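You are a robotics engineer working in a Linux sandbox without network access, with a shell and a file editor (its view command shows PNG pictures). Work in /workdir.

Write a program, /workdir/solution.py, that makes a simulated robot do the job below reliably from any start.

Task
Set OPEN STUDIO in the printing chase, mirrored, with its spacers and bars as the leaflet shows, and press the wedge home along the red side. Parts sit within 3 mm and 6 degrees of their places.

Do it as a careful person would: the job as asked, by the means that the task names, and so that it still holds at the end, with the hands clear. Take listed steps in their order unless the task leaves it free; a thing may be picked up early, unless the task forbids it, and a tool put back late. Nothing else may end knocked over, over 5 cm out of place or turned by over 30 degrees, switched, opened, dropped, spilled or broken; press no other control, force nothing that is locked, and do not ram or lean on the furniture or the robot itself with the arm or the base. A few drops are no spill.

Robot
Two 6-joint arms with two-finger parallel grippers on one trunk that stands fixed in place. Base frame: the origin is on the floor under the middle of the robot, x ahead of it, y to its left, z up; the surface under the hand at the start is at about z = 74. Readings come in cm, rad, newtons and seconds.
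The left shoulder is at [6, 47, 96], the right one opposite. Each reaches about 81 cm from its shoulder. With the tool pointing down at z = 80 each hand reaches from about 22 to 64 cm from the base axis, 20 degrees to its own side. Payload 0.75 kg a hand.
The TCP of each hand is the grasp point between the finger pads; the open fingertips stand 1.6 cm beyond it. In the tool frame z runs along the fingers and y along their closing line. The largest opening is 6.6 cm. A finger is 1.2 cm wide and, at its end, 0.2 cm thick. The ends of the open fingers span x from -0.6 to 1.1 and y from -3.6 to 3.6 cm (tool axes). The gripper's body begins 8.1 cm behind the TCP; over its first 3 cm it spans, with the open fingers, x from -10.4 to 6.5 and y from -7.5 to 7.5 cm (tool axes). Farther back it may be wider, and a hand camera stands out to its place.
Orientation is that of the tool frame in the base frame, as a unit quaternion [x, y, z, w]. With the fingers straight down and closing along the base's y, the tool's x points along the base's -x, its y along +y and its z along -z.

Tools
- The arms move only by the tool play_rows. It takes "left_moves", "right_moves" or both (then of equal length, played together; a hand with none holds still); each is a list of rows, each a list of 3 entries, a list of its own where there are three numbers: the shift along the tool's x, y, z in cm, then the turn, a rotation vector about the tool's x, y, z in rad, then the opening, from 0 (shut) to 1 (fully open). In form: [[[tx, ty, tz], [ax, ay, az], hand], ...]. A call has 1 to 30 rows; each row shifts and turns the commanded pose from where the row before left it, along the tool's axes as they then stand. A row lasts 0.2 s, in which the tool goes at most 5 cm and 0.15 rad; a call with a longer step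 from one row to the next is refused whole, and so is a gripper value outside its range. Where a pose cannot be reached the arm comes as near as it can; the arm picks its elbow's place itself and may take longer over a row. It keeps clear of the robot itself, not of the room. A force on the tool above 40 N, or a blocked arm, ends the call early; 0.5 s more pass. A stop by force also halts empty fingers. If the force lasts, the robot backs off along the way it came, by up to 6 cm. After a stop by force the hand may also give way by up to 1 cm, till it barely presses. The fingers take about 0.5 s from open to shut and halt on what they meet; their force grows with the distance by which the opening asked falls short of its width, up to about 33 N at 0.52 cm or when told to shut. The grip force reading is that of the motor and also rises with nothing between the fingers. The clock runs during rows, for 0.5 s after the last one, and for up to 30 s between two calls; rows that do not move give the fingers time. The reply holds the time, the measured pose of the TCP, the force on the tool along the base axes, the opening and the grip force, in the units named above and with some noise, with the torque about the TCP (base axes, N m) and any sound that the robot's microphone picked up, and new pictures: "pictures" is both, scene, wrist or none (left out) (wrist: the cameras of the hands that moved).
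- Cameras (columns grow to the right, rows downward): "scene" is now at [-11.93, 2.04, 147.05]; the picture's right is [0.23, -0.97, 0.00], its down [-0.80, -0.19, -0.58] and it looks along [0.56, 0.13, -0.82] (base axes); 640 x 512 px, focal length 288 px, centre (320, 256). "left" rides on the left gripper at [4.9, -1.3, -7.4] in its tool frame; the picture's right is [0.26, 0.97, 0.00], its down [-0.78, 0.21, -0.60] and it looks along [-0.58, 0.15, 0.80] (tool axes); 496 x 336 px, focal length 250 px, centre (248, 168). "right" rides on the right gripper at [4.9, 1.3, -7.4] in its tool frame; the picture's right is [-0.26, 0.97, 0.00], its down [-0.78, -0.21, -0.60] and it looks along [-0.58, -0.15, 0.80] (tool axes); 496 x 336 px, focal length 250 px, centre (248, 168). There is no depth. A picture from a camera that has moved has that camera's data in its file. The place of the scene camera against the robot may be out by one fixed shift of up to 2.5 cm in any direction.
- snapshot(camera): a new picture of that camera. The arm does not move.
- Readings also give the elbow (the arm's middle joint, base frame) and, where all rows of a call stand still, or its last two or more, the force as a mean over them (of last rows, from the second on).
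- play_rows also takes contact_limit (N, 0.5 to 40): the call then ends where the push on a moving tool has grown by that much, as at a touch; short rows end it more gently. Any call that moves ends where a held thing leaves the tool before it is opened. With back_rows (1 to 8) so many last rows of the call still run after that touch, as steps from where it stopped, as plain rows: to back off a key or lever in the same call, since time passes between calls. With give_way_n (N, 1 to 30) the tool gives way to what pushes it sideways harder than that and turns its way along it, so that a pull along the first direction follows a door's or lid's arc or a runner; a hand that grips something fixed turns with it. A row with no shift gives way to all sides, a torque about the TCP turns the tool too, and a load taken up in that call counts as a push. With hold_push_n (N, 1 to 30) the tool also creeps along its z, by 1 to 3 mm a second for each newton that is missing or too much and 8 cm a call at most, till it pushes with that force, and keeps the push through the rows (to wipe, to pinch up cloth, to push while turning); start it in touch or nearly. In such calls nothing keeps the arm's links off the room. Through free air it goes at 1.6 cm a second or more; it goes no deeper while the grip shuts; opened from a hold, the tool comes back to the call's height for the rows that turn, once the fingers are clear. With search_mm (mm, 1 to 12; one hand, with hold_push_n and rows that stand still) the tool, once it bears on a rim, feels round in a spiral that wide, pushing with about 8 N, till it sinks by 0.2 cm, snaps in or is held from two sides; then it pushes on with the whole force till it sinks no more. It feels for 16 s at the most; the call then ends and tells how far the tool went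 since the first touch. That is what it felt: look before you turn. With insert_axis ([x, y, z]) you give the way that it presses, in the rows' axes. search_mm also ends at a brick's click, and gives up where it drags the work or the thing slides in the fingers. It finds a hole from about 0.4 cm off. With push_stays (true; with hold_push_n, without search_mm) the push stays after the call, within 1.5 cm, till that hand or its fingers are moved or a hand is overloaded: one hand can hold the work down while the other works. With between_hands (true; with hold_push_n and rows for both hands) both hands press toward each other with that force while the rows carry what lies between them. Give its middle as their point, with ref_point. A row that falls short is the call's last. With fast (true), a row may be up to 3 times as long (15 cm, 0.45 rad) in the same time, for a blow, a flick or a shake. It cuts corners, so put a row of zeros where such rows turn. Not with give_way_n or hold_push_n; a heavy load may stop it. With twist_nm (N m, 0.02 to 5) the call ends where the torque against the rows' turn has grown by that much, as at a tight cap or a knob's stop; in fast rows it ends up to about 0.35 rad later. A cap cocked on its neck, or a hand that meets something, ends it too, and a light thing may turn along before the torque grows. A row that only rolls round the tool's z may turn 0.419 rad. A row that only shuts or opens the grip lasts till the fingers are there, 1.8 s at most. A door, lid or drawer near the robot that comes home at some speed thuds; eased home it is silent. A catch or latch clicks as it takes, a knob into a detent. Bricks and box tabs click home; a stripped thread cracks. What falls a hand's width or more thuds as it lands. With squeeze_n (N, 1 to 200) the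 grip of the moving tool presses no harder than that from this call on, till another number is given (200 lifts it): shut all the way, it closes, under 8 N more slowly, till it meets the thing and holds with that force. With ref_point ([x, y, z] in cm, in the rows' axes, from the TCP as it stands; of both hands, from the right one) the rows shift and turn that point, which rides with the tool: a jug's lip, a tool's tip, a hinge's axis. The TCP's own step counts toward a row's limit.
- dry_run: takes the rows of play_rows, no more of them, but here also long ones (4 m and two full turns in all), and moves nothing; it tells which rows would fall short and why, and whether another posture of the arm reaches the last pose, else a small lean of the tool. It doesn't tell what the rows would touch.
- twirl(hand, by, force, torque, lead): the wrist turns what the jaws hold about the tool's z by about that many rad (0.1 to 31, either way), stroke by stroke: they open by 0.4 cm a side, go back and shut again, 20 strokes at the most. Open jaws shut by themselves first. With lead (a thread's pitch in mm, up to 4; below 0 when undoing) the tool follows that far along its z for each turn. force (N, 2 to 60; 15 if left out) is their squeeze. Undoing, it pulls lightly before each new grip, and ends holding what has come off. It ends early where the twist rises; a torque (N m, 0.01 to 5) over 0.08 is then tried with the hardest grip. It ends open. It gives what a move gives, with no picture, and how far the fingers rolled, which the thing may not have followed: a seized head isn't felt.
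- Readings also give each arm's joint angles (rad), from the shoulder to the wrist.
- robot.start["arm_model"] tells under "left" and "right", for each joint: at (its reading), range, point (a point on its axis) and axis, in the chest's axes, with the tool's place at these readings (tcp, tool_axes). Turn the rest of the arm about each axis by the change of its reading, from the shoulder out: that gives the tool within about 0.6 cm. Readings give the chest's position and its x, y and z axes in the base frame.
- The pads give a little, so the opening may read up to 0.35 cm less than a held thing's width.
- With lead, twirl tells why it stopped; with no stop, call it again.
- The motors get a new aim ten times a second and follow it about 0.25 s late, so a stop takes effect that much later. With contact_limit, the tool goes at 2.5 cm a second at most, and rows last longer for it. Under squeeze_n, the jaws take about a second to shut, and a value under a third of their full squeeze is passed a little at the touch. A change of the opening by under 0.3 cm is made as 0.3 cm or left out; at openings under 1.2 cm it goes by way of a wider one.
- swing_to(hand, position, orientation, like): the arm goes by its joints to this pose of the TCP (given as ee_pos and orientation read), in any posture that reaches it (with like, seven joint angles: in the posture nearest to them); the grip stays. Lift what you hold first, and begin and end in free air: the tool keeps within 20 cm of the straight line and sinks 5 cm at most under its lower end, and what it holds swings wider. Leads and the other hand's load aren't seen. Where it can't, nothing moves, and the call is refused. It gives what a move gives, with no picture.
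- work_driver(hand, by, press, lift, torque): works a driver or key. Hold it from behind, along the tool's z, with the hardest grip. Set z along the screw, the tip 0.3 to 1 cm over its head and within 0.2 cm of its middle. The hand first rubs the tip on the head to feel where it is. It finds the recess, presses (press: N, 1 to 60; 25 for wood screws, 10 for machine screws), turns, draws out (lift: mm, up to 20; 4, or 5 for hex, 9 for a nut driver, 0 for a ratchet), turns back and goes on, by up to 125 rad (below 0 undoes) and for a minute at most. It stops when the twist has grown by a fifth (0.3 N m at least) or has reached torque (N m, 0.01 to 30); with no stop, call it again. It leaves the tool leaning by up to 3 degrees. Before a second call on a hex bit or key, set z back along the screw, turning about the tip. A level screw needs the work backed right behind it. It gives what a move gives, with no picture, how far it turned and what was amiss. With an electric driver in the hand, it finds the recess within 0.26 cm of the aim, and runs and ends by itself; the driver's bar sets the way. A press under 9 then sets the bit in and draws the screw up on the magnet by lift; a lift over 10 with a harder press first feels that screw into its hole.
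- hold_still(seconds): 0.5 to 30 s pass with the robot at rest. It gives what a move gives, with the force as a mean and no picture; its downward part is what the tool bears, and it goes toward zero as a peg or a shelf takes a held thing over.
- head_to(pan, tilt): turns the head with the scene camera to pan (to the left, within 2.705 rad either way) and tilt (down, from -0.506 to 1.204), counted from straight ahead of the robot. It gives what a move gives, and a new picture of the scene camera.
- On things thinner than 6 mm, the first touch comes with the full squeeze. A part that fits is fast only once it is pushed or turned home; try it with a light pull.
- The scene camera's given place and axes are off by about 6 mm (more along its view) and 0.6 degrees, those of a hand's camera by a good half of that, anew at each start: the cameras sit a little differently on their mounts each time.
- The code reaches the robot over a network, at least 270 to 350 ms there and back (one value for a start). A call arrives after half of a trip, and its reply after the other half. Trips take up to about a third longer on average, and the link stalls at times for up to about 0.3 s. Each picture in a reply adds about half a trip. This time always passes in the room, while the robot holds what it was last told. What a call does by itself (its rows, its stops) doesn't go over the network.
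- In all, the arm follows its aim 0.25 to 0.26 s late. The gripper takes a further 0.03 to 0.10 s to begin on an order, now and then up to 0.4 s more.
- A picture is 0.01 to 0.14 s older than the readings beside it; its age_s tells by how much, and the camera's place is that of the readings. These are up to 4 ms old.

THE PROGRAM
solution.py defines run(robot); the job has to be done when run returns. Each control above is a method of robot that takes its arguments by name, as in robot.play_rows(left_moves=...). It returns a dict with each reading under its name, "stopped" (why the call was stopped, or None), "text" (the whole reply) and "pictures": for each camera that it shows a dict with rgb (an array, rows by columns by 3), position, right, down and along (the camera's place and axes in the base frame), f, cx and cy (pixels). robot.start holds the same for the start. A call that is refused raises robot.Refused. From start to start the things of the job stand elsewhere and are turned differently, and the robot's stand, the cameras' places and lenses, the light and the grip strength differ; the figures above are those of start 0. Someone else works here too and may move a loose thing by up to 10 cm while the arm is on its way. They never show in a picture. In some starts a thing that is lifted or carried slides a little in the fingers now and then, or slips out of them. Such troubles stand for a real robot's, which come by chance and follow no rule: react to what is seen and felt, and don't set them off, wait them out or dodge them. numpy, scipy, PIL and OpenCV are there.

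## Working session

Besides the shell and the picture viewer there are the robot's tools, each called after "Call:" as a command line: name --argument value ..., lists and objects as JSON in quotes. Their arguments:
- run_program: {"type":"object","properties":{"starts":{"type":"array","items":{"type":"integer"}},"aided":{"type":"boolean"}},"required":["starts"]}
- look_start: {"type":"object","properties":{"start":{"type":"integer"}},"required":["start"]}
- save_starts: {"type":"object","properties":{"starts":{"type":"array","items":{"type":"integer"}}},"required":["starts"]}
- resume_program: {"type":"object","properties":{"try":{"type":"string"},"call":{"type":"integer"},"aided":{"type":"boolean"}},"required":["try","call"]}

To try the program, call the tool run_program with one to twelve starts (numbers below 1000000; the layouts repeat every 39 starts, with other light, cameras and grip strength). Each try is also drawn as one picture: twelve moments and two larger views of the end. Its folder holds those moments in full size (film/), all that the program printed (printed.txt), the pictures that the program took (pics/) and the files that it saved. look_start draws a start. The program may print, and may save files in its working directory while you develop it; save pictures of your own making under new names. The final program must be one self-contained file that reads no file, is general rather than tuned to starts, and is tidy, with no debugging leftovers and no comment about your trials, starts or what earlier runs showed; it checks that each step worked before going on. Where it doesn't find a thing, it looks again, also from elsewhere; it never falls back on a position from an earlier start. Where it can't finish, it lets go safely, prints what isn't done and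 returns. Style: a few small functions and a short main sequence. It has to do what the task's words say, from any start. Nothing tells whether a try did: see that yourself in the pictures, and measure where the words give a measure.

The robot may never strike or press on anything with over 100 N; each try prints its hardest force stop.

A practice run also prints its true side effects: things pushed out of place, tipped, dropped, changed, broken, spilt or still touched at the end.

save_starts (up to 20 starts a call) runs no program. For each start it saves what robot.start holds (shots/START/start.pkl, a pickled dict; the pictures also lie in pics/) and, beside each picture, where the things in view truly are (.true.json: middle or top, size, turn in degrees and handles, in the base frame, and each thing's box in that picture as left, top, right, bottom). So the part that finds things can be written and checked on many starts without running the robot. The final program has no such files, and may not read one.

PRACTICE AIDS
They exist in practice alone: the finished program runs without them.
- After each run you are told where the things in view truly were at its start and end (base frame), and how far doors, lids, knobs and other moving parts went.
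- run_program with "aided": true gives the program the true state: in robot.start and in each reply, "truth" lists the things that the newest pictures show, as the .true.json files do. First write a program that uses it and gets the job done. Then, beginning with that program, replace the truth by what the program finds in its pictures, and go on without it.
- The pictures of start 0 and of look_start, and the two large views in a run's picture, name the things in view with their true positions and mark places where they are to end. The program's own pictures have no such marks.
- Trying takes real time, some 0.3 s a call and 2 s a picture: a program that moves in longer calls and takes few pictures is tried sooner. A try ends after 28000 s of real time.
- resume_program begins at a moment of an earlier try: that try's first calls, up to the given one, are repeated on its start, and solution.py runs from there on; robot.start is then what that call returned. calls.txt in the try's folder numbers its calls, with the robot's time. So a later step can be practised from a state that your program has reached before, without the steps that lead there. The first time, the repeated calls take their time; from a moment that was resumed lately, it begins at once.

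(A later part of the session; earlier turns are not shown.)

Call:
run_program --starts '[0,3,9,16,22,23,35,24]' --aided true

```text
start 0: the program ran to its end; ended at 154 s after 63 calls; force stops 0; side effects: none; picture: runs/021_start0/film.png
truly, at the start (base frame, cm): printing chase middle [52.2, 4.0, 74.8], turned -90.0 degrees; metal spacer middle [46.2, -11.7, 75.6], turned 0.0 degrees; letter o block middle [55.9, 27.0, 76.0], turned -90.0 degrees; letter p block middle [39.8, 17.9, 75.2], turned 123.0 degrees; letter e block middle [55.9, 20.5, 76.0], turned -90.0 degrees; letter n block middle [43.5, 36.7, 75.6], turned 96.0 degrees; metal spacer middle [42.8, -19.7, 74.9], turned 58.0 degrees; spacing bar middle [58.4, -15.7, 75.6], turned -90.0 degrees; letter s block middle [36.4, 30.4, 75.2], turned -32.0 degrees; letter t block middle [66.3, 28.6, 75.2], turned 96.0 degrees; letter u block middle [48.5, 24.2, 76.0], turned -90.0 degrees; letter d block middle [53.8, 43.2, 75.2], turned 140.0 degrees; letter i block middle [55.9, 23.6, 76.0], turned -90.0 degrees; letter o block middle [48.5, 20.5, 76.0], turned -90.0 degrees; spacing bar middle [54.3, -15.7, 75.6], turned -90.0 degrees; locking wedge middle [50.3, -15.7, 76.1], turned -90.0 degrees
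truly, at the end (base frame, cm): printing chase middle [52.2, 4.0, 74.8], turned -90.0 degrees; metal spacer middle [46.2, -11.7, 75.6], turned 0.0 degrees; letter o block middle [55.9, 27.0, 76.0], turned -90.0 degrees; letter p block middle [39.8, 17.9, 75.2], turned 123.0 degrees; letter e block middle [55.9, 20.5, 76.0], turned -90.0 degrees; letter n block middle [43.5, 36.7, 75.6], turned 96.0 degrees; metal spacer middle [42.8, -19.7, 74.9], turned 58.0 degrees; spacing bar middle [58.4, -15.7, 75.6], turned -90.0 degrees; letter s block middle [36.4, 30.4, 75.2], turned -32.0 degrees; letter t block middle [66.3, 28.6, 75.2], turned 96.0 degrees; letter u block middle [48.5, 24.2, 76.0], turned -90.0 degrees; letter d block middle [53.8, 43.2, 75.2], turned 140.0 degrees; letter i block middle [55.9, 23.6, 76.0], turned -90.0 degrees; letter o block middle [48.5, 20.5, 76.0], turned -90.0 degrees; spacing bar middle [54.3, -15.7, 75.6], turned -90.0 degrees; locking wedge middle [50.3, -15.7, 76.1], turned -90.0 degrees
  39 !trouble no hand can push there
  41 !trouble no hand can push there
  43 !trouble no hand can push there
  45 !trouble no hand can push there
  47 !trouble no hand can push there
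  49 !trouble no hand can push there
  51 !trouble no hand can push there
  53 !trouble no hand can push there
  55 !trouble no hand can push there
  57 !trouble no hand can push there
  59 !trouble no hand can push there
  61 !trouble no hand can push there
Not done: could not draw the chase nearer (no hand can push there). Parts set: 0 of 15.
calls 64 pics 30 real 122s cpu 13s clock 154

start 3: the program ran to its end; ended at 1356 s after 622 calls; force stops 0; side effects: none; picture: runs/021_start3/film.png
truly, at the start (base frame, cm): printing chase middle [52.2, -6.0, 74.8], turned -90.0 degrees; metal spacer middle [42.2, -22.9, 74.9], turned -157.0 degrees; letter o block middle [67.0, 21.1, 75.2], turned -150.0 degrees; letter p block middle [48.5, 6.9, 76.0], turned -90.0 degrees; letter e block middle [55.9, 16.3, 76.0], turned 57.0 degrees; letter n block middle [35.1, 22.7, 75.2], turned -59.0 degrees; metal spacer middle [45.7, -26.9, 75.6], turned -98.0 degrees; spacing bar middle [58.4, -25.7, 75.6], turned -90.0 degrees; letter s block middle [33.8, 13.2, 75.2], turned 13.0 degrees; letter t block middle [55.9, 6.8, 76.0], turned -90.0 degrees; letter u block middle [48.5, 14.2, 76.0], turned -90.0 degrees; letter d block middle [38.6, 31.7, 75.2], turned -148.0 degrees; letter i block middle [61.5, 22.5, 75.2], turned 45.0 degrees; letter o block middle [48.5, 10.5, 76.0], turned -90.0 degrees; spacing bar middle [54.3, -25.7, 75.6], turned -90.0 degrees; locking wedge middle [50.3, -25.7, 76.1], turned -90.0 degrees
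truly, at the end (base frame, cm): printing chase middle [34.3, -6.6, 74.8], turned -89.0 degrees; metal spacer middle [38.4, -0.7, 75.2], turned -89.0 degrees; letter o block middle [33.3, -1.2, 75.6], turned 91.0 degrees; letter p block middle [38.5, -7.7, 75.6], turned -89.0 degrees; letter e block middle [38.5, -5.5, 75.6], turned -89.0 degrees; letter n block middle [38.4, -3.0, 75.6], turned 91.0 degrees; metal spacer middle [38.6, -12.6, 75.2], turned 91.0 degrees; spacing bar middle [29.4, -6.8, 75.2], turned -89.0 degrees; letter s block middle [33.3, -12.4, 75.6], turned 91.0 degrees; letter t block middle [33.4, -10.2, 75.6], turned -89.0 degrees; letter u block middle [33.3, -7.8, 75.6], turned -89.0 degrees; letter d block middle [33.3, -5.2, 75.6], turned -89.0 degrees; letter i block middle [32.9, -3.3, 75.6], turned 91.0 degrees; letter o block middle [38.5, -10.3, 75.6], turned -89.0 degrees; spacing bar middle [35.9, -6.7, 75.2], turned 91.0 degrees; locking wedge middle [50.3, -25.7, 76.1], turned -90.0 degrees
 296 !earlier [('spacer#16', 0, array([ 1.36, -0.13,  0.02, -0.  , -0.  ,  0.  ]))]
 305 !trouble the spacer cannot be set with this grip
 410 !trouble the left hand has met something
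 620 !trouble no hand can push there
 620 !trouble no hand can push there
 620 !trouble no hand can push there
 620 !trouble no hand can push there
 620 !trouble no hand can push there
 620 !trouble no hand can push there
 620 !trouble no hand can push there
 620 !trouble no hand can push there
 620 !trouble no hand can push there
 620 !trouble no hand can push there
 620 !trouble no hand can push there
 620 !trouble no hand can push there
 620 !trouble no hand can push there
 620 !trouble no hand can push there
 620 !trouble no hand can push there
 620 !trouble no hand can push there
 620 !trouble no hand can push there
Not done: could not set the bar (no hand can push there). Parts set: 14 of 15.
calls 623 pics 109 real 1074s cpu 59s clock 1356

start 9: the program ran to its end; ended at 1419 s after 639 calls; force stops 0; side effects: none; picture: runs/021_start9/film.png
truly, at the start (base frame, cm): printing chase middle [57.2, 4.0, 74.8], turned -90.0 degrees; metal spacer middle [51.2, -11.7, 75.6], turned 0.0 degrees; letter o block middle [60.9, 27.0, 76.0], turned -90.0 degrees; letter p block middle [45.5, 14.7, 75.2], turned 101.0 degrees; letter e block middle [71.9, 31.3, 75.2], turned -29.0 degrees; letter n block middle [63.2, 38.8, 75.6], turned 5.0 degrees; metal spacer middle [47.6, -18.1, 74.9], turned 17.0 degrees; spacing bar middle [63.4, -15.7, 75.6], turned -90.0 degrees; letter s block middle [43.6, 26.2, 75.2], turned 15.0 degrees; letter t block middle [58.8, 17.5, 76.0], turned 75.0 degrees; letter u block middle [47.1, 20.7, 75.2], turned -176.0 degrees; letter d block middle [58.3, 40.2, 75.2], turned -179.0 degrees; letter i block middle [58.2, 22.4, 76.0], turned -153.0 degrees; letter o block middle [53.5, 20.5, 76.0], turned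 -90.0 degrees; spacing bar middle [59.3, -15.7, 75.6], turned -90.0 degrees; locking wedge middle [44.6, -18.5, 74.7], turned 87.0 degrees
truly, at the end (base frame, cm): printing chase middle [59.0, 4.7, 74.8], turned -89.0 degrees; metal spacer middle [63.2, -1.2, 75.2], turned 91.0 degrees; letter o block middle [57.9, 10.1, 75.6], turned 91.0 degrees; letter p block middle [63.1, 3.6, 75.6], turned -89.0 degrees; letter e block middle [63.1, 6.0, 75.6], turned -89.0 degrees; letter n block middle [63.0, 8.4, 75.6], turned -89.0 degrees; metal spacer middle [63.0, 10.7, 75.2], turned 91.0 degrees; spacing bar middle [55.4, 4.7, 75.2], turned -89.0 degrees; letter s block middle [58.1, -1.1, 75.6], turned 91.0 degrees; letter t block middle [58.0, 1.2, 75.6], turned -89.0 degrees; letter u block middle [58.0, 3.6, 75.6], turned -89.0 degrees; letter d block middle [58.0, 6.1, 75.6], turned -89.0 degrees; letter i block middle [57.9, 8.1, 75.6], turned 91.0 degrees; letter o block middle [63.1, 1.1, 75.6], turned -89.0 degrees; spacing bar middle [60.5, 4.7, 75.2], turned -89.0 degrees; locking wedge middle [53.9, 4.6, 75.8], turned -89.0 degrees
 233 !trouble no room for the fingers beside the spacer
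 236 !trouble the spacer lies otherwise than it seemed
 616 !heard snap
calls 640 pics 102 real 1188s cpu 66s clock 1418

start 16: the program ran to its end; ended at 1591 s after 707 calls; force stops 0; side effects: none; picture: runs/021_start16/film.png
truly, at the start (base frame, cm): printing chase middle [57.3, 7.7, 74.8], turned -91.0 degrees; metal spacer middle [47.3, -5.7, 74.9], turned 166.0 degrees; letter o block middle [60.9, 32.0, 76.0], turned -90.0 degrees; letter p block middle [43.2, 18.6, 75.2], turned 180.0 degrees; letter e block middle [60.9, 25.5, 76.0], turned -90.0 degrees; letter n block middle [50.0, 37.6, 76.0], turned 177.0 degrees; metal spacer middle [56.6, -14.4, 75.6], turned 150.0 degrees; spacing bar middle [63.4, -10.7, 75.6], turned -90.0 degrees; letter s block middle [41.5, 31.5, 75.2], turned 3.0 degrees; letter t block middle [58.1, 21.6, 76.0], turned 92.0 degrees; letter u block middle [47.7, 25.7, 75.5], turned 36.0 degrees; letter d block middle [42.6, 44.9, 75.2], turned 136.0 degrees; letter i block middle [70.6, 34.8, 75.2], turned 12.0 degrees; letter o block middle [53.5, 25.5, 76.0], turned -90.0 degrees; spacing bar middle [63.2, -21.7, 74.8], turned 174.0 degrees; locking wedge middle [44.5, -19.7, 74.7], turned -113.0 degrees
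truly, at the end (base frame, cm): printing chase middle [58.4, 7.4, 74.8], turned -91.0 degrees; metal spacer middle [62.8, 13.2, 75.8], turned -91.0 degrees; letter o block middle [57.4, 12.8, 75.6], turned 89.0 degrees; letter p block middle [62.4, 6.2, 75.6], turned -91.0 degrees; letter e block middle [62.4, 8.4, 75.6], turned -91.0 degrees; letter n block middle [62.5, 10.9, 75.6], turned -91.0 degrees; metal spacer middle [62.3, 1.3, 75.2], turned -91.0 degrees; spacing bar middle [59.9, 7.3, 75.2], turned -91.0 degrees; letter s block middle [57.2, 1.7, 75.6], turned 89.0 degrees; letter t block middle [57.3, 3.9, 75.6], turned -91.0 degrees; letter u block middle [57.3, 6.3, 75.6], turned -91.0 degrees; letter d block middle [57.4, 8.9, 75.6], turned -91.0 degrees; letter i block middle [57.4, 10.8, 75.6], turned 89.0 degrees; letter o block middle [62.3, 3.6, 75.6], turned -91.0 degrees; spacing bar middle [54.8, 7.4, 75.2], turned 89.0 degrees; locking wedge middle [53.2, 7.5, 75.8], turned -91.0 degrees
 274 !trouble the spacer lies otherwise than it seemed
 315 !trouble the right hand has met something
 339 !cut short stopped in row 1 (left hand): the held thing left the tool; the commanded pose is now the measured one []
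 339 !trouble the left arm was stopped: stopped in row 1 (left hand): the held thing left the tool; the commanded pose is now the measured one
 339 !dropped bar#18 (36.14,-14.42,77.72 y88.7 t3.8)
 344 !resync [ 0.    0.02 -0.02 -0.    0.02  0.01]
 499 !resync [ 0.    0.01  0.02  0.01 -0.   -0.  ]
 549 !trouble the left hand has met something
 647 !resync [-0.01  0.01 -0.   -0.02  0.01  0.02]
 686 !heard snap
calls 708 pics 115 real 1244s cpu 67s clock 1591

start 22: the program ran to its end; ended at 310 s after 106 calls; force stops 0; side effects: none; picture: runs/021_start22/film.png
truly, at the start (base frame, cm): printing chase middle [52.2, 4.0, 74.8], turned -90.0 degrees; metal spacer middle [46.1, -9.2, 75.6], turned -123.0 degrees; letter o block middle [55.9, 27.0, 76.0], turned -90.0 degrees; letter p block middle [36.1, 17.3, 75.2], turned -1.0 degrees; letter e block middle [65.8, 30.2, 75.2], turned -170.0 degrees; letter n block middle [46.5, 40.8, 75.2], turned -138.0 degrees; metal spacer middle [45.6, -25.5, 74.8], turned -79.0 degrees; spacing bar middle [58.4, -15.7, 75.6], turned -90.0 degrees; letter s block middle [37.2, 27.0, 75.2], turned 116.0 degrees; letter t block middle [55.9, 16.9, 76.0], turned -90.0 degrees; letter u block middle [48.5, 24.2, 76.0], turned -90.0 degrees; letter d block middle [40.4, 39.7, 75.2], turned -44.0 degrees; letter i block middle [61.9, 32.6, 74.6], turned -121.0 degrees; letter o block middle [42.2, 19.2, 75.2], turned 3.0 degrees; spacing bar middle [54.3, -15.7, 75.6], turned -90.0 degrees; locking wedge middle [50.3, -15.7, 76.1], turned -90.0 degrees
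truly, at the end (base frame, cm): printing chase middle [52.2, 4.0, 74.8], turned -90.0 degrees; metal spacer middle [46.1, -9.2, 75.6], turned -123.0 degrees; letter o block middle [55.9, 27.0, 76.0], turned -90.0 degrees; letter p block middle [36.1, 17.3, 75.2], turned -1.0 degrees; letter e block middle [65.8, 30.2, 75.2], turned -170.0 degrees; letter n block middle [46.5, 40.8, 75.2], turned -138.0 degrees; metal spacer middle [45.6, -25.5, 74.8], turned -79.0 degrees; spacing bar middle [58.4, -15.7, 75.6], turned -90.0 degrees; letter s block middle [37.2, 27.0, 75.2], turned 116.0 degrees; letter t block middle [55.9, 16.9, 76.0], turned -90.0 degrees; letter u block middle [48.5, 24.2, 76.0], turned -90.0 degrees; letter d block middle [40.4, 39.7, 75.2], turned -44.0 degrees; letter i block middle [61.9, 32.6, 74.6], turned -121.0 degrees; letter o block middle [42.2, 19.2, 75.2], turned 3.0 degrees; spacing bar middle [54.3, -15.7, 75.6], turned -90.0 degrees; locking wedge middle [50.3, -15.7, 76.1], turned -90.0 degrees
  82 !trouble no hand can push there
  84 !trouble no hand can push there
  86 !trouble no hand can push there
  88 !trouble no hand can push there
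  90 !trouble no hand can push there
  92 !trouble no hand can push there
  94 !trouble no hand can push there
  96 !trouble no hand can push there
  98 !trouble no hand can push there
 100 !trouble no hand can push there
 102 !trouble no hand can push there
 104 !trouble no hand can push there
Not done: could not draw the chase nearer (no hand can push there). Parts set: 0 of 15.
calls 107 pics 50 real 247s cpu 37s clock 310

start 23: the program ran to its end; ended at 1339 s after 591 calls; force stops 0; side effects: none; picture: runs/021_start23/film.png
truly, at the start (base frame, cm): printing chase middle [42.2, 14.0, 74.8], turned -90.0 degrees; metal spacer middle [36.2, -1.7, 75.6], turned 0.0 degrees; letter o block middle [45.9, 37.0, 76.0], turned -90.0 degrees; letter p block middle [26.8, 15.8, 75.2], turned 139.0 degrees; letter e block middle [45.9, 30.5, 76.0], turned -90.0 degrees; letter n block middle [39.0, 48.1, 75.7], turned -22.0 degrees; metal spacer middle [38.9, -11.0, 75.6], turned -115.0 degrees; spacing bar middle [48.4, -5.7, 75.6], turned -90.0 degrees; letter s block middle [22.7, 39.8, 75.2], turned -51.0 degrees; letter t block middle [45.9, 26.8, 76.0], turned -90.0 degrees; letter u block middle [38.5, 34.2, 76.0], turned -90.0 degrees; letter d block middle [44.4, 54.3, 75.2], turned 165.0 degrees; letter i block middle [52.4, 43.4, 75.2], turned -6.0 degrees; letter o block middle [38.5, 30.5, 76.0], turned -90.0 degrees; spacing bar middle [44.3, -5.7, 75.6], turned -90.0 degrees; locking wedge middle [32.4, -7.1, 74.7], turned 95.0 degrees
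truly, at the end (base frame, cm): printing chase middle [34.4, 13.7, 74.8], turned -91.0 degrees; metal spacer middle [38.7, 19.6, 75.2], turned -91.0 degrees; letter o block middle [38.5, 9.9, 75.6], turned 89.0 degrees; letter p block middle [38.6, 12.5, 75.6], turned -91.0 degrees; letter e block middle [38.6, 14.7, 75.6], turned -91.0 degrees; letter n block middle [38.6, 17.2, 75.6], turned 89.0 degrees; metal spacer middle [38.5, 7.7, 75.2], turned 89.0 degrees; spacing bar middle [29.8, 13.7, 75.2], turned -90.0 degrees; letter s block middle [33.1, 8.0, 75.6], turned 89.0 degrees; letter t block middle [33.4, 10.2, 75.6], turned -91.0 degrees; letter u block middle [33.4, 12.6, 75.6], turned -91.0 degrees; letter d block middle [33.4, 15.2, 75.6], turned -91.0 degrees; letter i block middle [33.5, 17.1, 75.6], turned 89.0 degrees; letter o block middle [33.3, 19.2, 75.6], turned 89.0 degrees; spacing bar middle [36.0, 13.6, 75.2], turned 89.0 degrees; locking wedge middle [32.4, -7.1, 74.7], turned 95.0 degrees
  86 !trouble the spacer is not where it was
 136 !trouble the spacer is not where it was
 162 !trouble the right hand has met something
 210 !trouble the chase is not where it was
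 229 !trouble the chase is not where it was
 334 !trouble the spacer is not where it was
 353 !trouble the left hand has met something
 589 !trouble no hand can push there
 589 !trouble no hand can push there
 589 !trouble no hand can push there
 589 !trouble no hand can push there
 589 !trouble no hand can push there
 589 !trouble no hand can push there
 589 !trouble no hand can push there
 589 !trouble no hand can push there
 589 !trouble no hand can push there
 589 !trouble no hand can push there
 589 !trouble no hand can push there
 589 !trouble no hand can push there
 589 !trouble no hand can push there
 589 !trouble no hand can push there
 589 !trouble no hand can push there
 589 !trouble no hand can push there
 589 !trouble no hand can push there
Not done: could not set the bar (no hand can push there). Parts set: 14 of 15.
calls 592 pics 107 real 1071s cpu 68s clock 1339

start 35: the program ran to its end; ended at 160 s after 63 calls; force stops 0; side effects: none; picture: runs/021_start35/film.png
truly, at the start (base frame, cm): printing chase middle [52.6, 4.9, 74.8], turned -91.0 degrees; metal spacer middle [46.1, -7.7, 75.6], turned -31.0 degrees; letter o block middle [65.8, 27.0, 75.2], turned 86.0 degrees; letter p block middle [36.9, 17.5, 75.2], turned 71.0 degrees; letter e block middle [55.9, 20.5, 76.0], turned -90.0 degrees; letter n block middle [42.8, 32.3, 75.6], turned 105.0 degrees; metal spacer middle [48.9, -25.4, 74.8], turned -87.0 degrees; spacing bar middle [58.4, -15.7, 75.6], turned -90.0 degrees; letter s block middle [48.5, 31.7, 76.0], turned -90.0 degrees; letter t block middle [55.9, 16.8, 76.0], turned -90.0 degrees; letter u block middle [42.9, 19.7, 75.6], turned 77.0 degrees; letter d block middle [55.6, 42.0, 75.2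], turned -4.0 degrees; letter i block middle [66.6, 33.3, 75.2], turned -55.0 degrees; letter o block middle [48.5, 20.5, 76.0], turned -90.0 degrees; spacing bar middle [53.9, -12.5, 75.6], turned -84.0 degrees; locking wedge middle [39.8, -22.1, 74.7], turned 65.0 degrees
truly, at the end (base frame, cm): printing chase middle [52.6, 4.9, 74.8], turned -91.0 degrees; metal spacer middle [46.1, -7.7, 75.6], turned -31.0 degrees; letter o block middle [65.8, 27.0, 75.2], turned 86.0 degrees; letter p block middle [36.9, 17.5, 75.2], turned 71.0 degrees; letter e block middle [55.9, 20.5, 76.0], turned -90.0 degrees; letter n block middle [42.8, 32.3, 75.6], turned 105.0 degrees; metal spacer middle [48.9, -25.4, 74.8], turned -87.0 degrees; spacing bar middle [58.4, -15.7, 75.6], turned -90.0 degrees; letter s block middle [48.5, 31.7, 76.0], turned -90.0 degrees; letter t block middle [55.9, 16.8, 76.0], turned -90.0 degrees; letter u block middle [42.9, 19.7, 75.6], turned 77.0 degrees; letter d block middle [55.6, 42.0, 75.2], turned -4.0 degrees; letter i block middle [66.6, 33.3, 75.2], turned -55.0 degrees; letter o block middle [48.5, 20.5, 76.0], turned -90.0 degrees; spacing bar middle [53.9, -12.5, 75.6], turned -84.0 degrees; locking wedge middle [39.8, -22.1, 74.7], turned 65.0 degrees
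  39 !trouble no hand can push there
  41 !trouble no hand can push there
  43 !trouble no hand can push there
  45 !trouble no hand can push there
  47 !trouble no hand can push there
  49 !trouble no hand can push there
  51 !trouble no hand can push there
  53 !trouble no hand can push there
  55 !trouble no hand can push there
  57 !trouble no hand can push there
  59 !trouble no hand can push there
  61 !trouble no hand can push there
Not done: could not draw the chase nearer (no hand can push there). Parts set: 0 of 15.
calls 64 pics 31 real 127s cpu 15s clock 160

start 24: the program ran to its end; ended at 1240 s after 572 calls; force stops 0; side effects: none; picture: runs/021_start24/film.png
truly, at the start (base frame, cm): printing chase middle [52.1, -6.3, 74.8], turned -88.0 degrees; metal spacer middle [46.7, -20.1, 75.6], turned -17.0 degrees; letter o block middle [56.2, 14.4, 76.0], turned -30.0 degrees; letter p block middle [39.0, 4.0, 75.2], turned 28.0 degrees; letter e block middle [61.0, 18.6, 75.2], turned -180.0 degrees; letter n block middle [40.3, 24.6, 75.2], turned -109.0 degrees; metal spacer middle [45.1, -26.5, 75.6], turned -95.0 degrees; spacing bar middle [58.4, -25.7, 75.6], turned -90.0 degrees; letter s block middle [48.5, 21.7, 76.0], turned -90.0 degrees; letter t block middle [55.9, 6.9, 76.0], turned -90.0 degrees; letter u block middle [48.5, 14.2, 76.0], turned -90.0 degrees; letter d block middle [40.9, 34.0, 75.2], turned -45.0 degrees; letter i block middle [65.3, 21.4, 75.2], turned 65.0 degrees; letter o block middle [42.2, 13.6, 75.2], turned -22.0 degrees; spacing bar middle [54.3, -25.7, 75.6], turned -90.0 degrees; locking wedge middle [50.3, -25.7, 76.1], turned -90.0 degrees
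truly, at the end (base frame, cm): printing chase middle [35.5, -6.9, 74.8], turned -86.0 degrees; metal spacer middle [39.3, -0.8, 75.2], turned -87.0 degrees; letter o block middle [39.9, -10.4, 75.6], turned -86.0 degrees; letter p block middle [39.7, -7.8, 75.6], turned -86.0 degrees; letter e block middle [39.6, -5.6, 75.6], turned -87.0 degrees; letter n block middle [39.4, -3.1, 75.6], turned 93.0 degrees; metal spacer middle [40.0, -12.6, 75.2], turned 94.0 degrees; spacing bar middle [30.9, -7.3, 75.2], turned 94.0 degrees; letter s block middle [34.6, -12.8, 75.6], turned -86.0 degrees; letter t block middle [34.5, -10.5, 75.6], turned -86.0 degrees; letter u block middle [34.6, -8.1, 75.6], turned -86.0 degrees; letter d block middle [34.4, -5.5, 75.6], turned -86.0 degrees; letter i block middle [34.1, -3.6, 75.6], turned -86.0 degrees; letter o block middle [33.9, -1.5, 75.6], turned 94.0 degrees; spacing bar middle [37.1, -6.9, 75.2], turned 93.0 degrees; locking wedge middle [50.3, -25.7, 76.1], turned -90.0 degrees
 442 !trouble the left hand has met something
 571 !trouble no hand can push there
 571 !trouble no hand can push there
 571 !trouble no hand can push there
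 571 !trouble no hand can push there
 571 !trouble no hand can push there
 571 !trouble no hand can push there
 571 !trouble no hand can push there
 571 !trouble no hand can push there
 571 !trouble no hand can push there
 571 !trouble no hand can push there
 571 !trouble no hand can push there
 571 !trouble no hand can push there
 571 !trouble no hand can push there
 571 !trouble no hand can push there
 571 !trouble no hand can push there
 571 !trouble no hand can push there
 571 !trouble no hand can push there
Not done: could not set the bar (no hand can push there). Parts set: 14 of 15.
calls 573 pics 93 real 1014s cpu 55s clock 1240
```

```bash
cd /workdir && wc -l src/*.py && cat build.py
```

```text
    90 src/dev.py
   135 src/p1_geom.py
   177 src/p2_shapes.py
   355 src/p3_vision.py
   313 src/p4_world.py
   314 src/p5_hand.py
    84 src/p6_survey.py
   215 src/p7_plan.py
   411 src/p8_work.py
  2094 total
"""python3 build.py final | python3 build.py dev [experiment.py]  -> solution.py"""
import sys,glob,re
def source(): return ''.join(open(f).read() for f in sorted(glob.glob('/workdir/src/p*.py')))
if __name__=='__main__':
    s=source()
    if sys.argv[1]=='final':
        s=''.join(l for l in s.splitlines(True) if not re.match(r'\s*(note|checkpoint)\(',l))
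    else:
        s+='\n\n'+(open(sys.argv[2]).read() if len(sys.argv)>2 else '')+'\n\n'+open('/workdir/src/dev.py').read()
    compile(s,'solution.py','exec');open('/workdir/solution.py','w').write(s);print(len(s.splitlines()),'lines')
```

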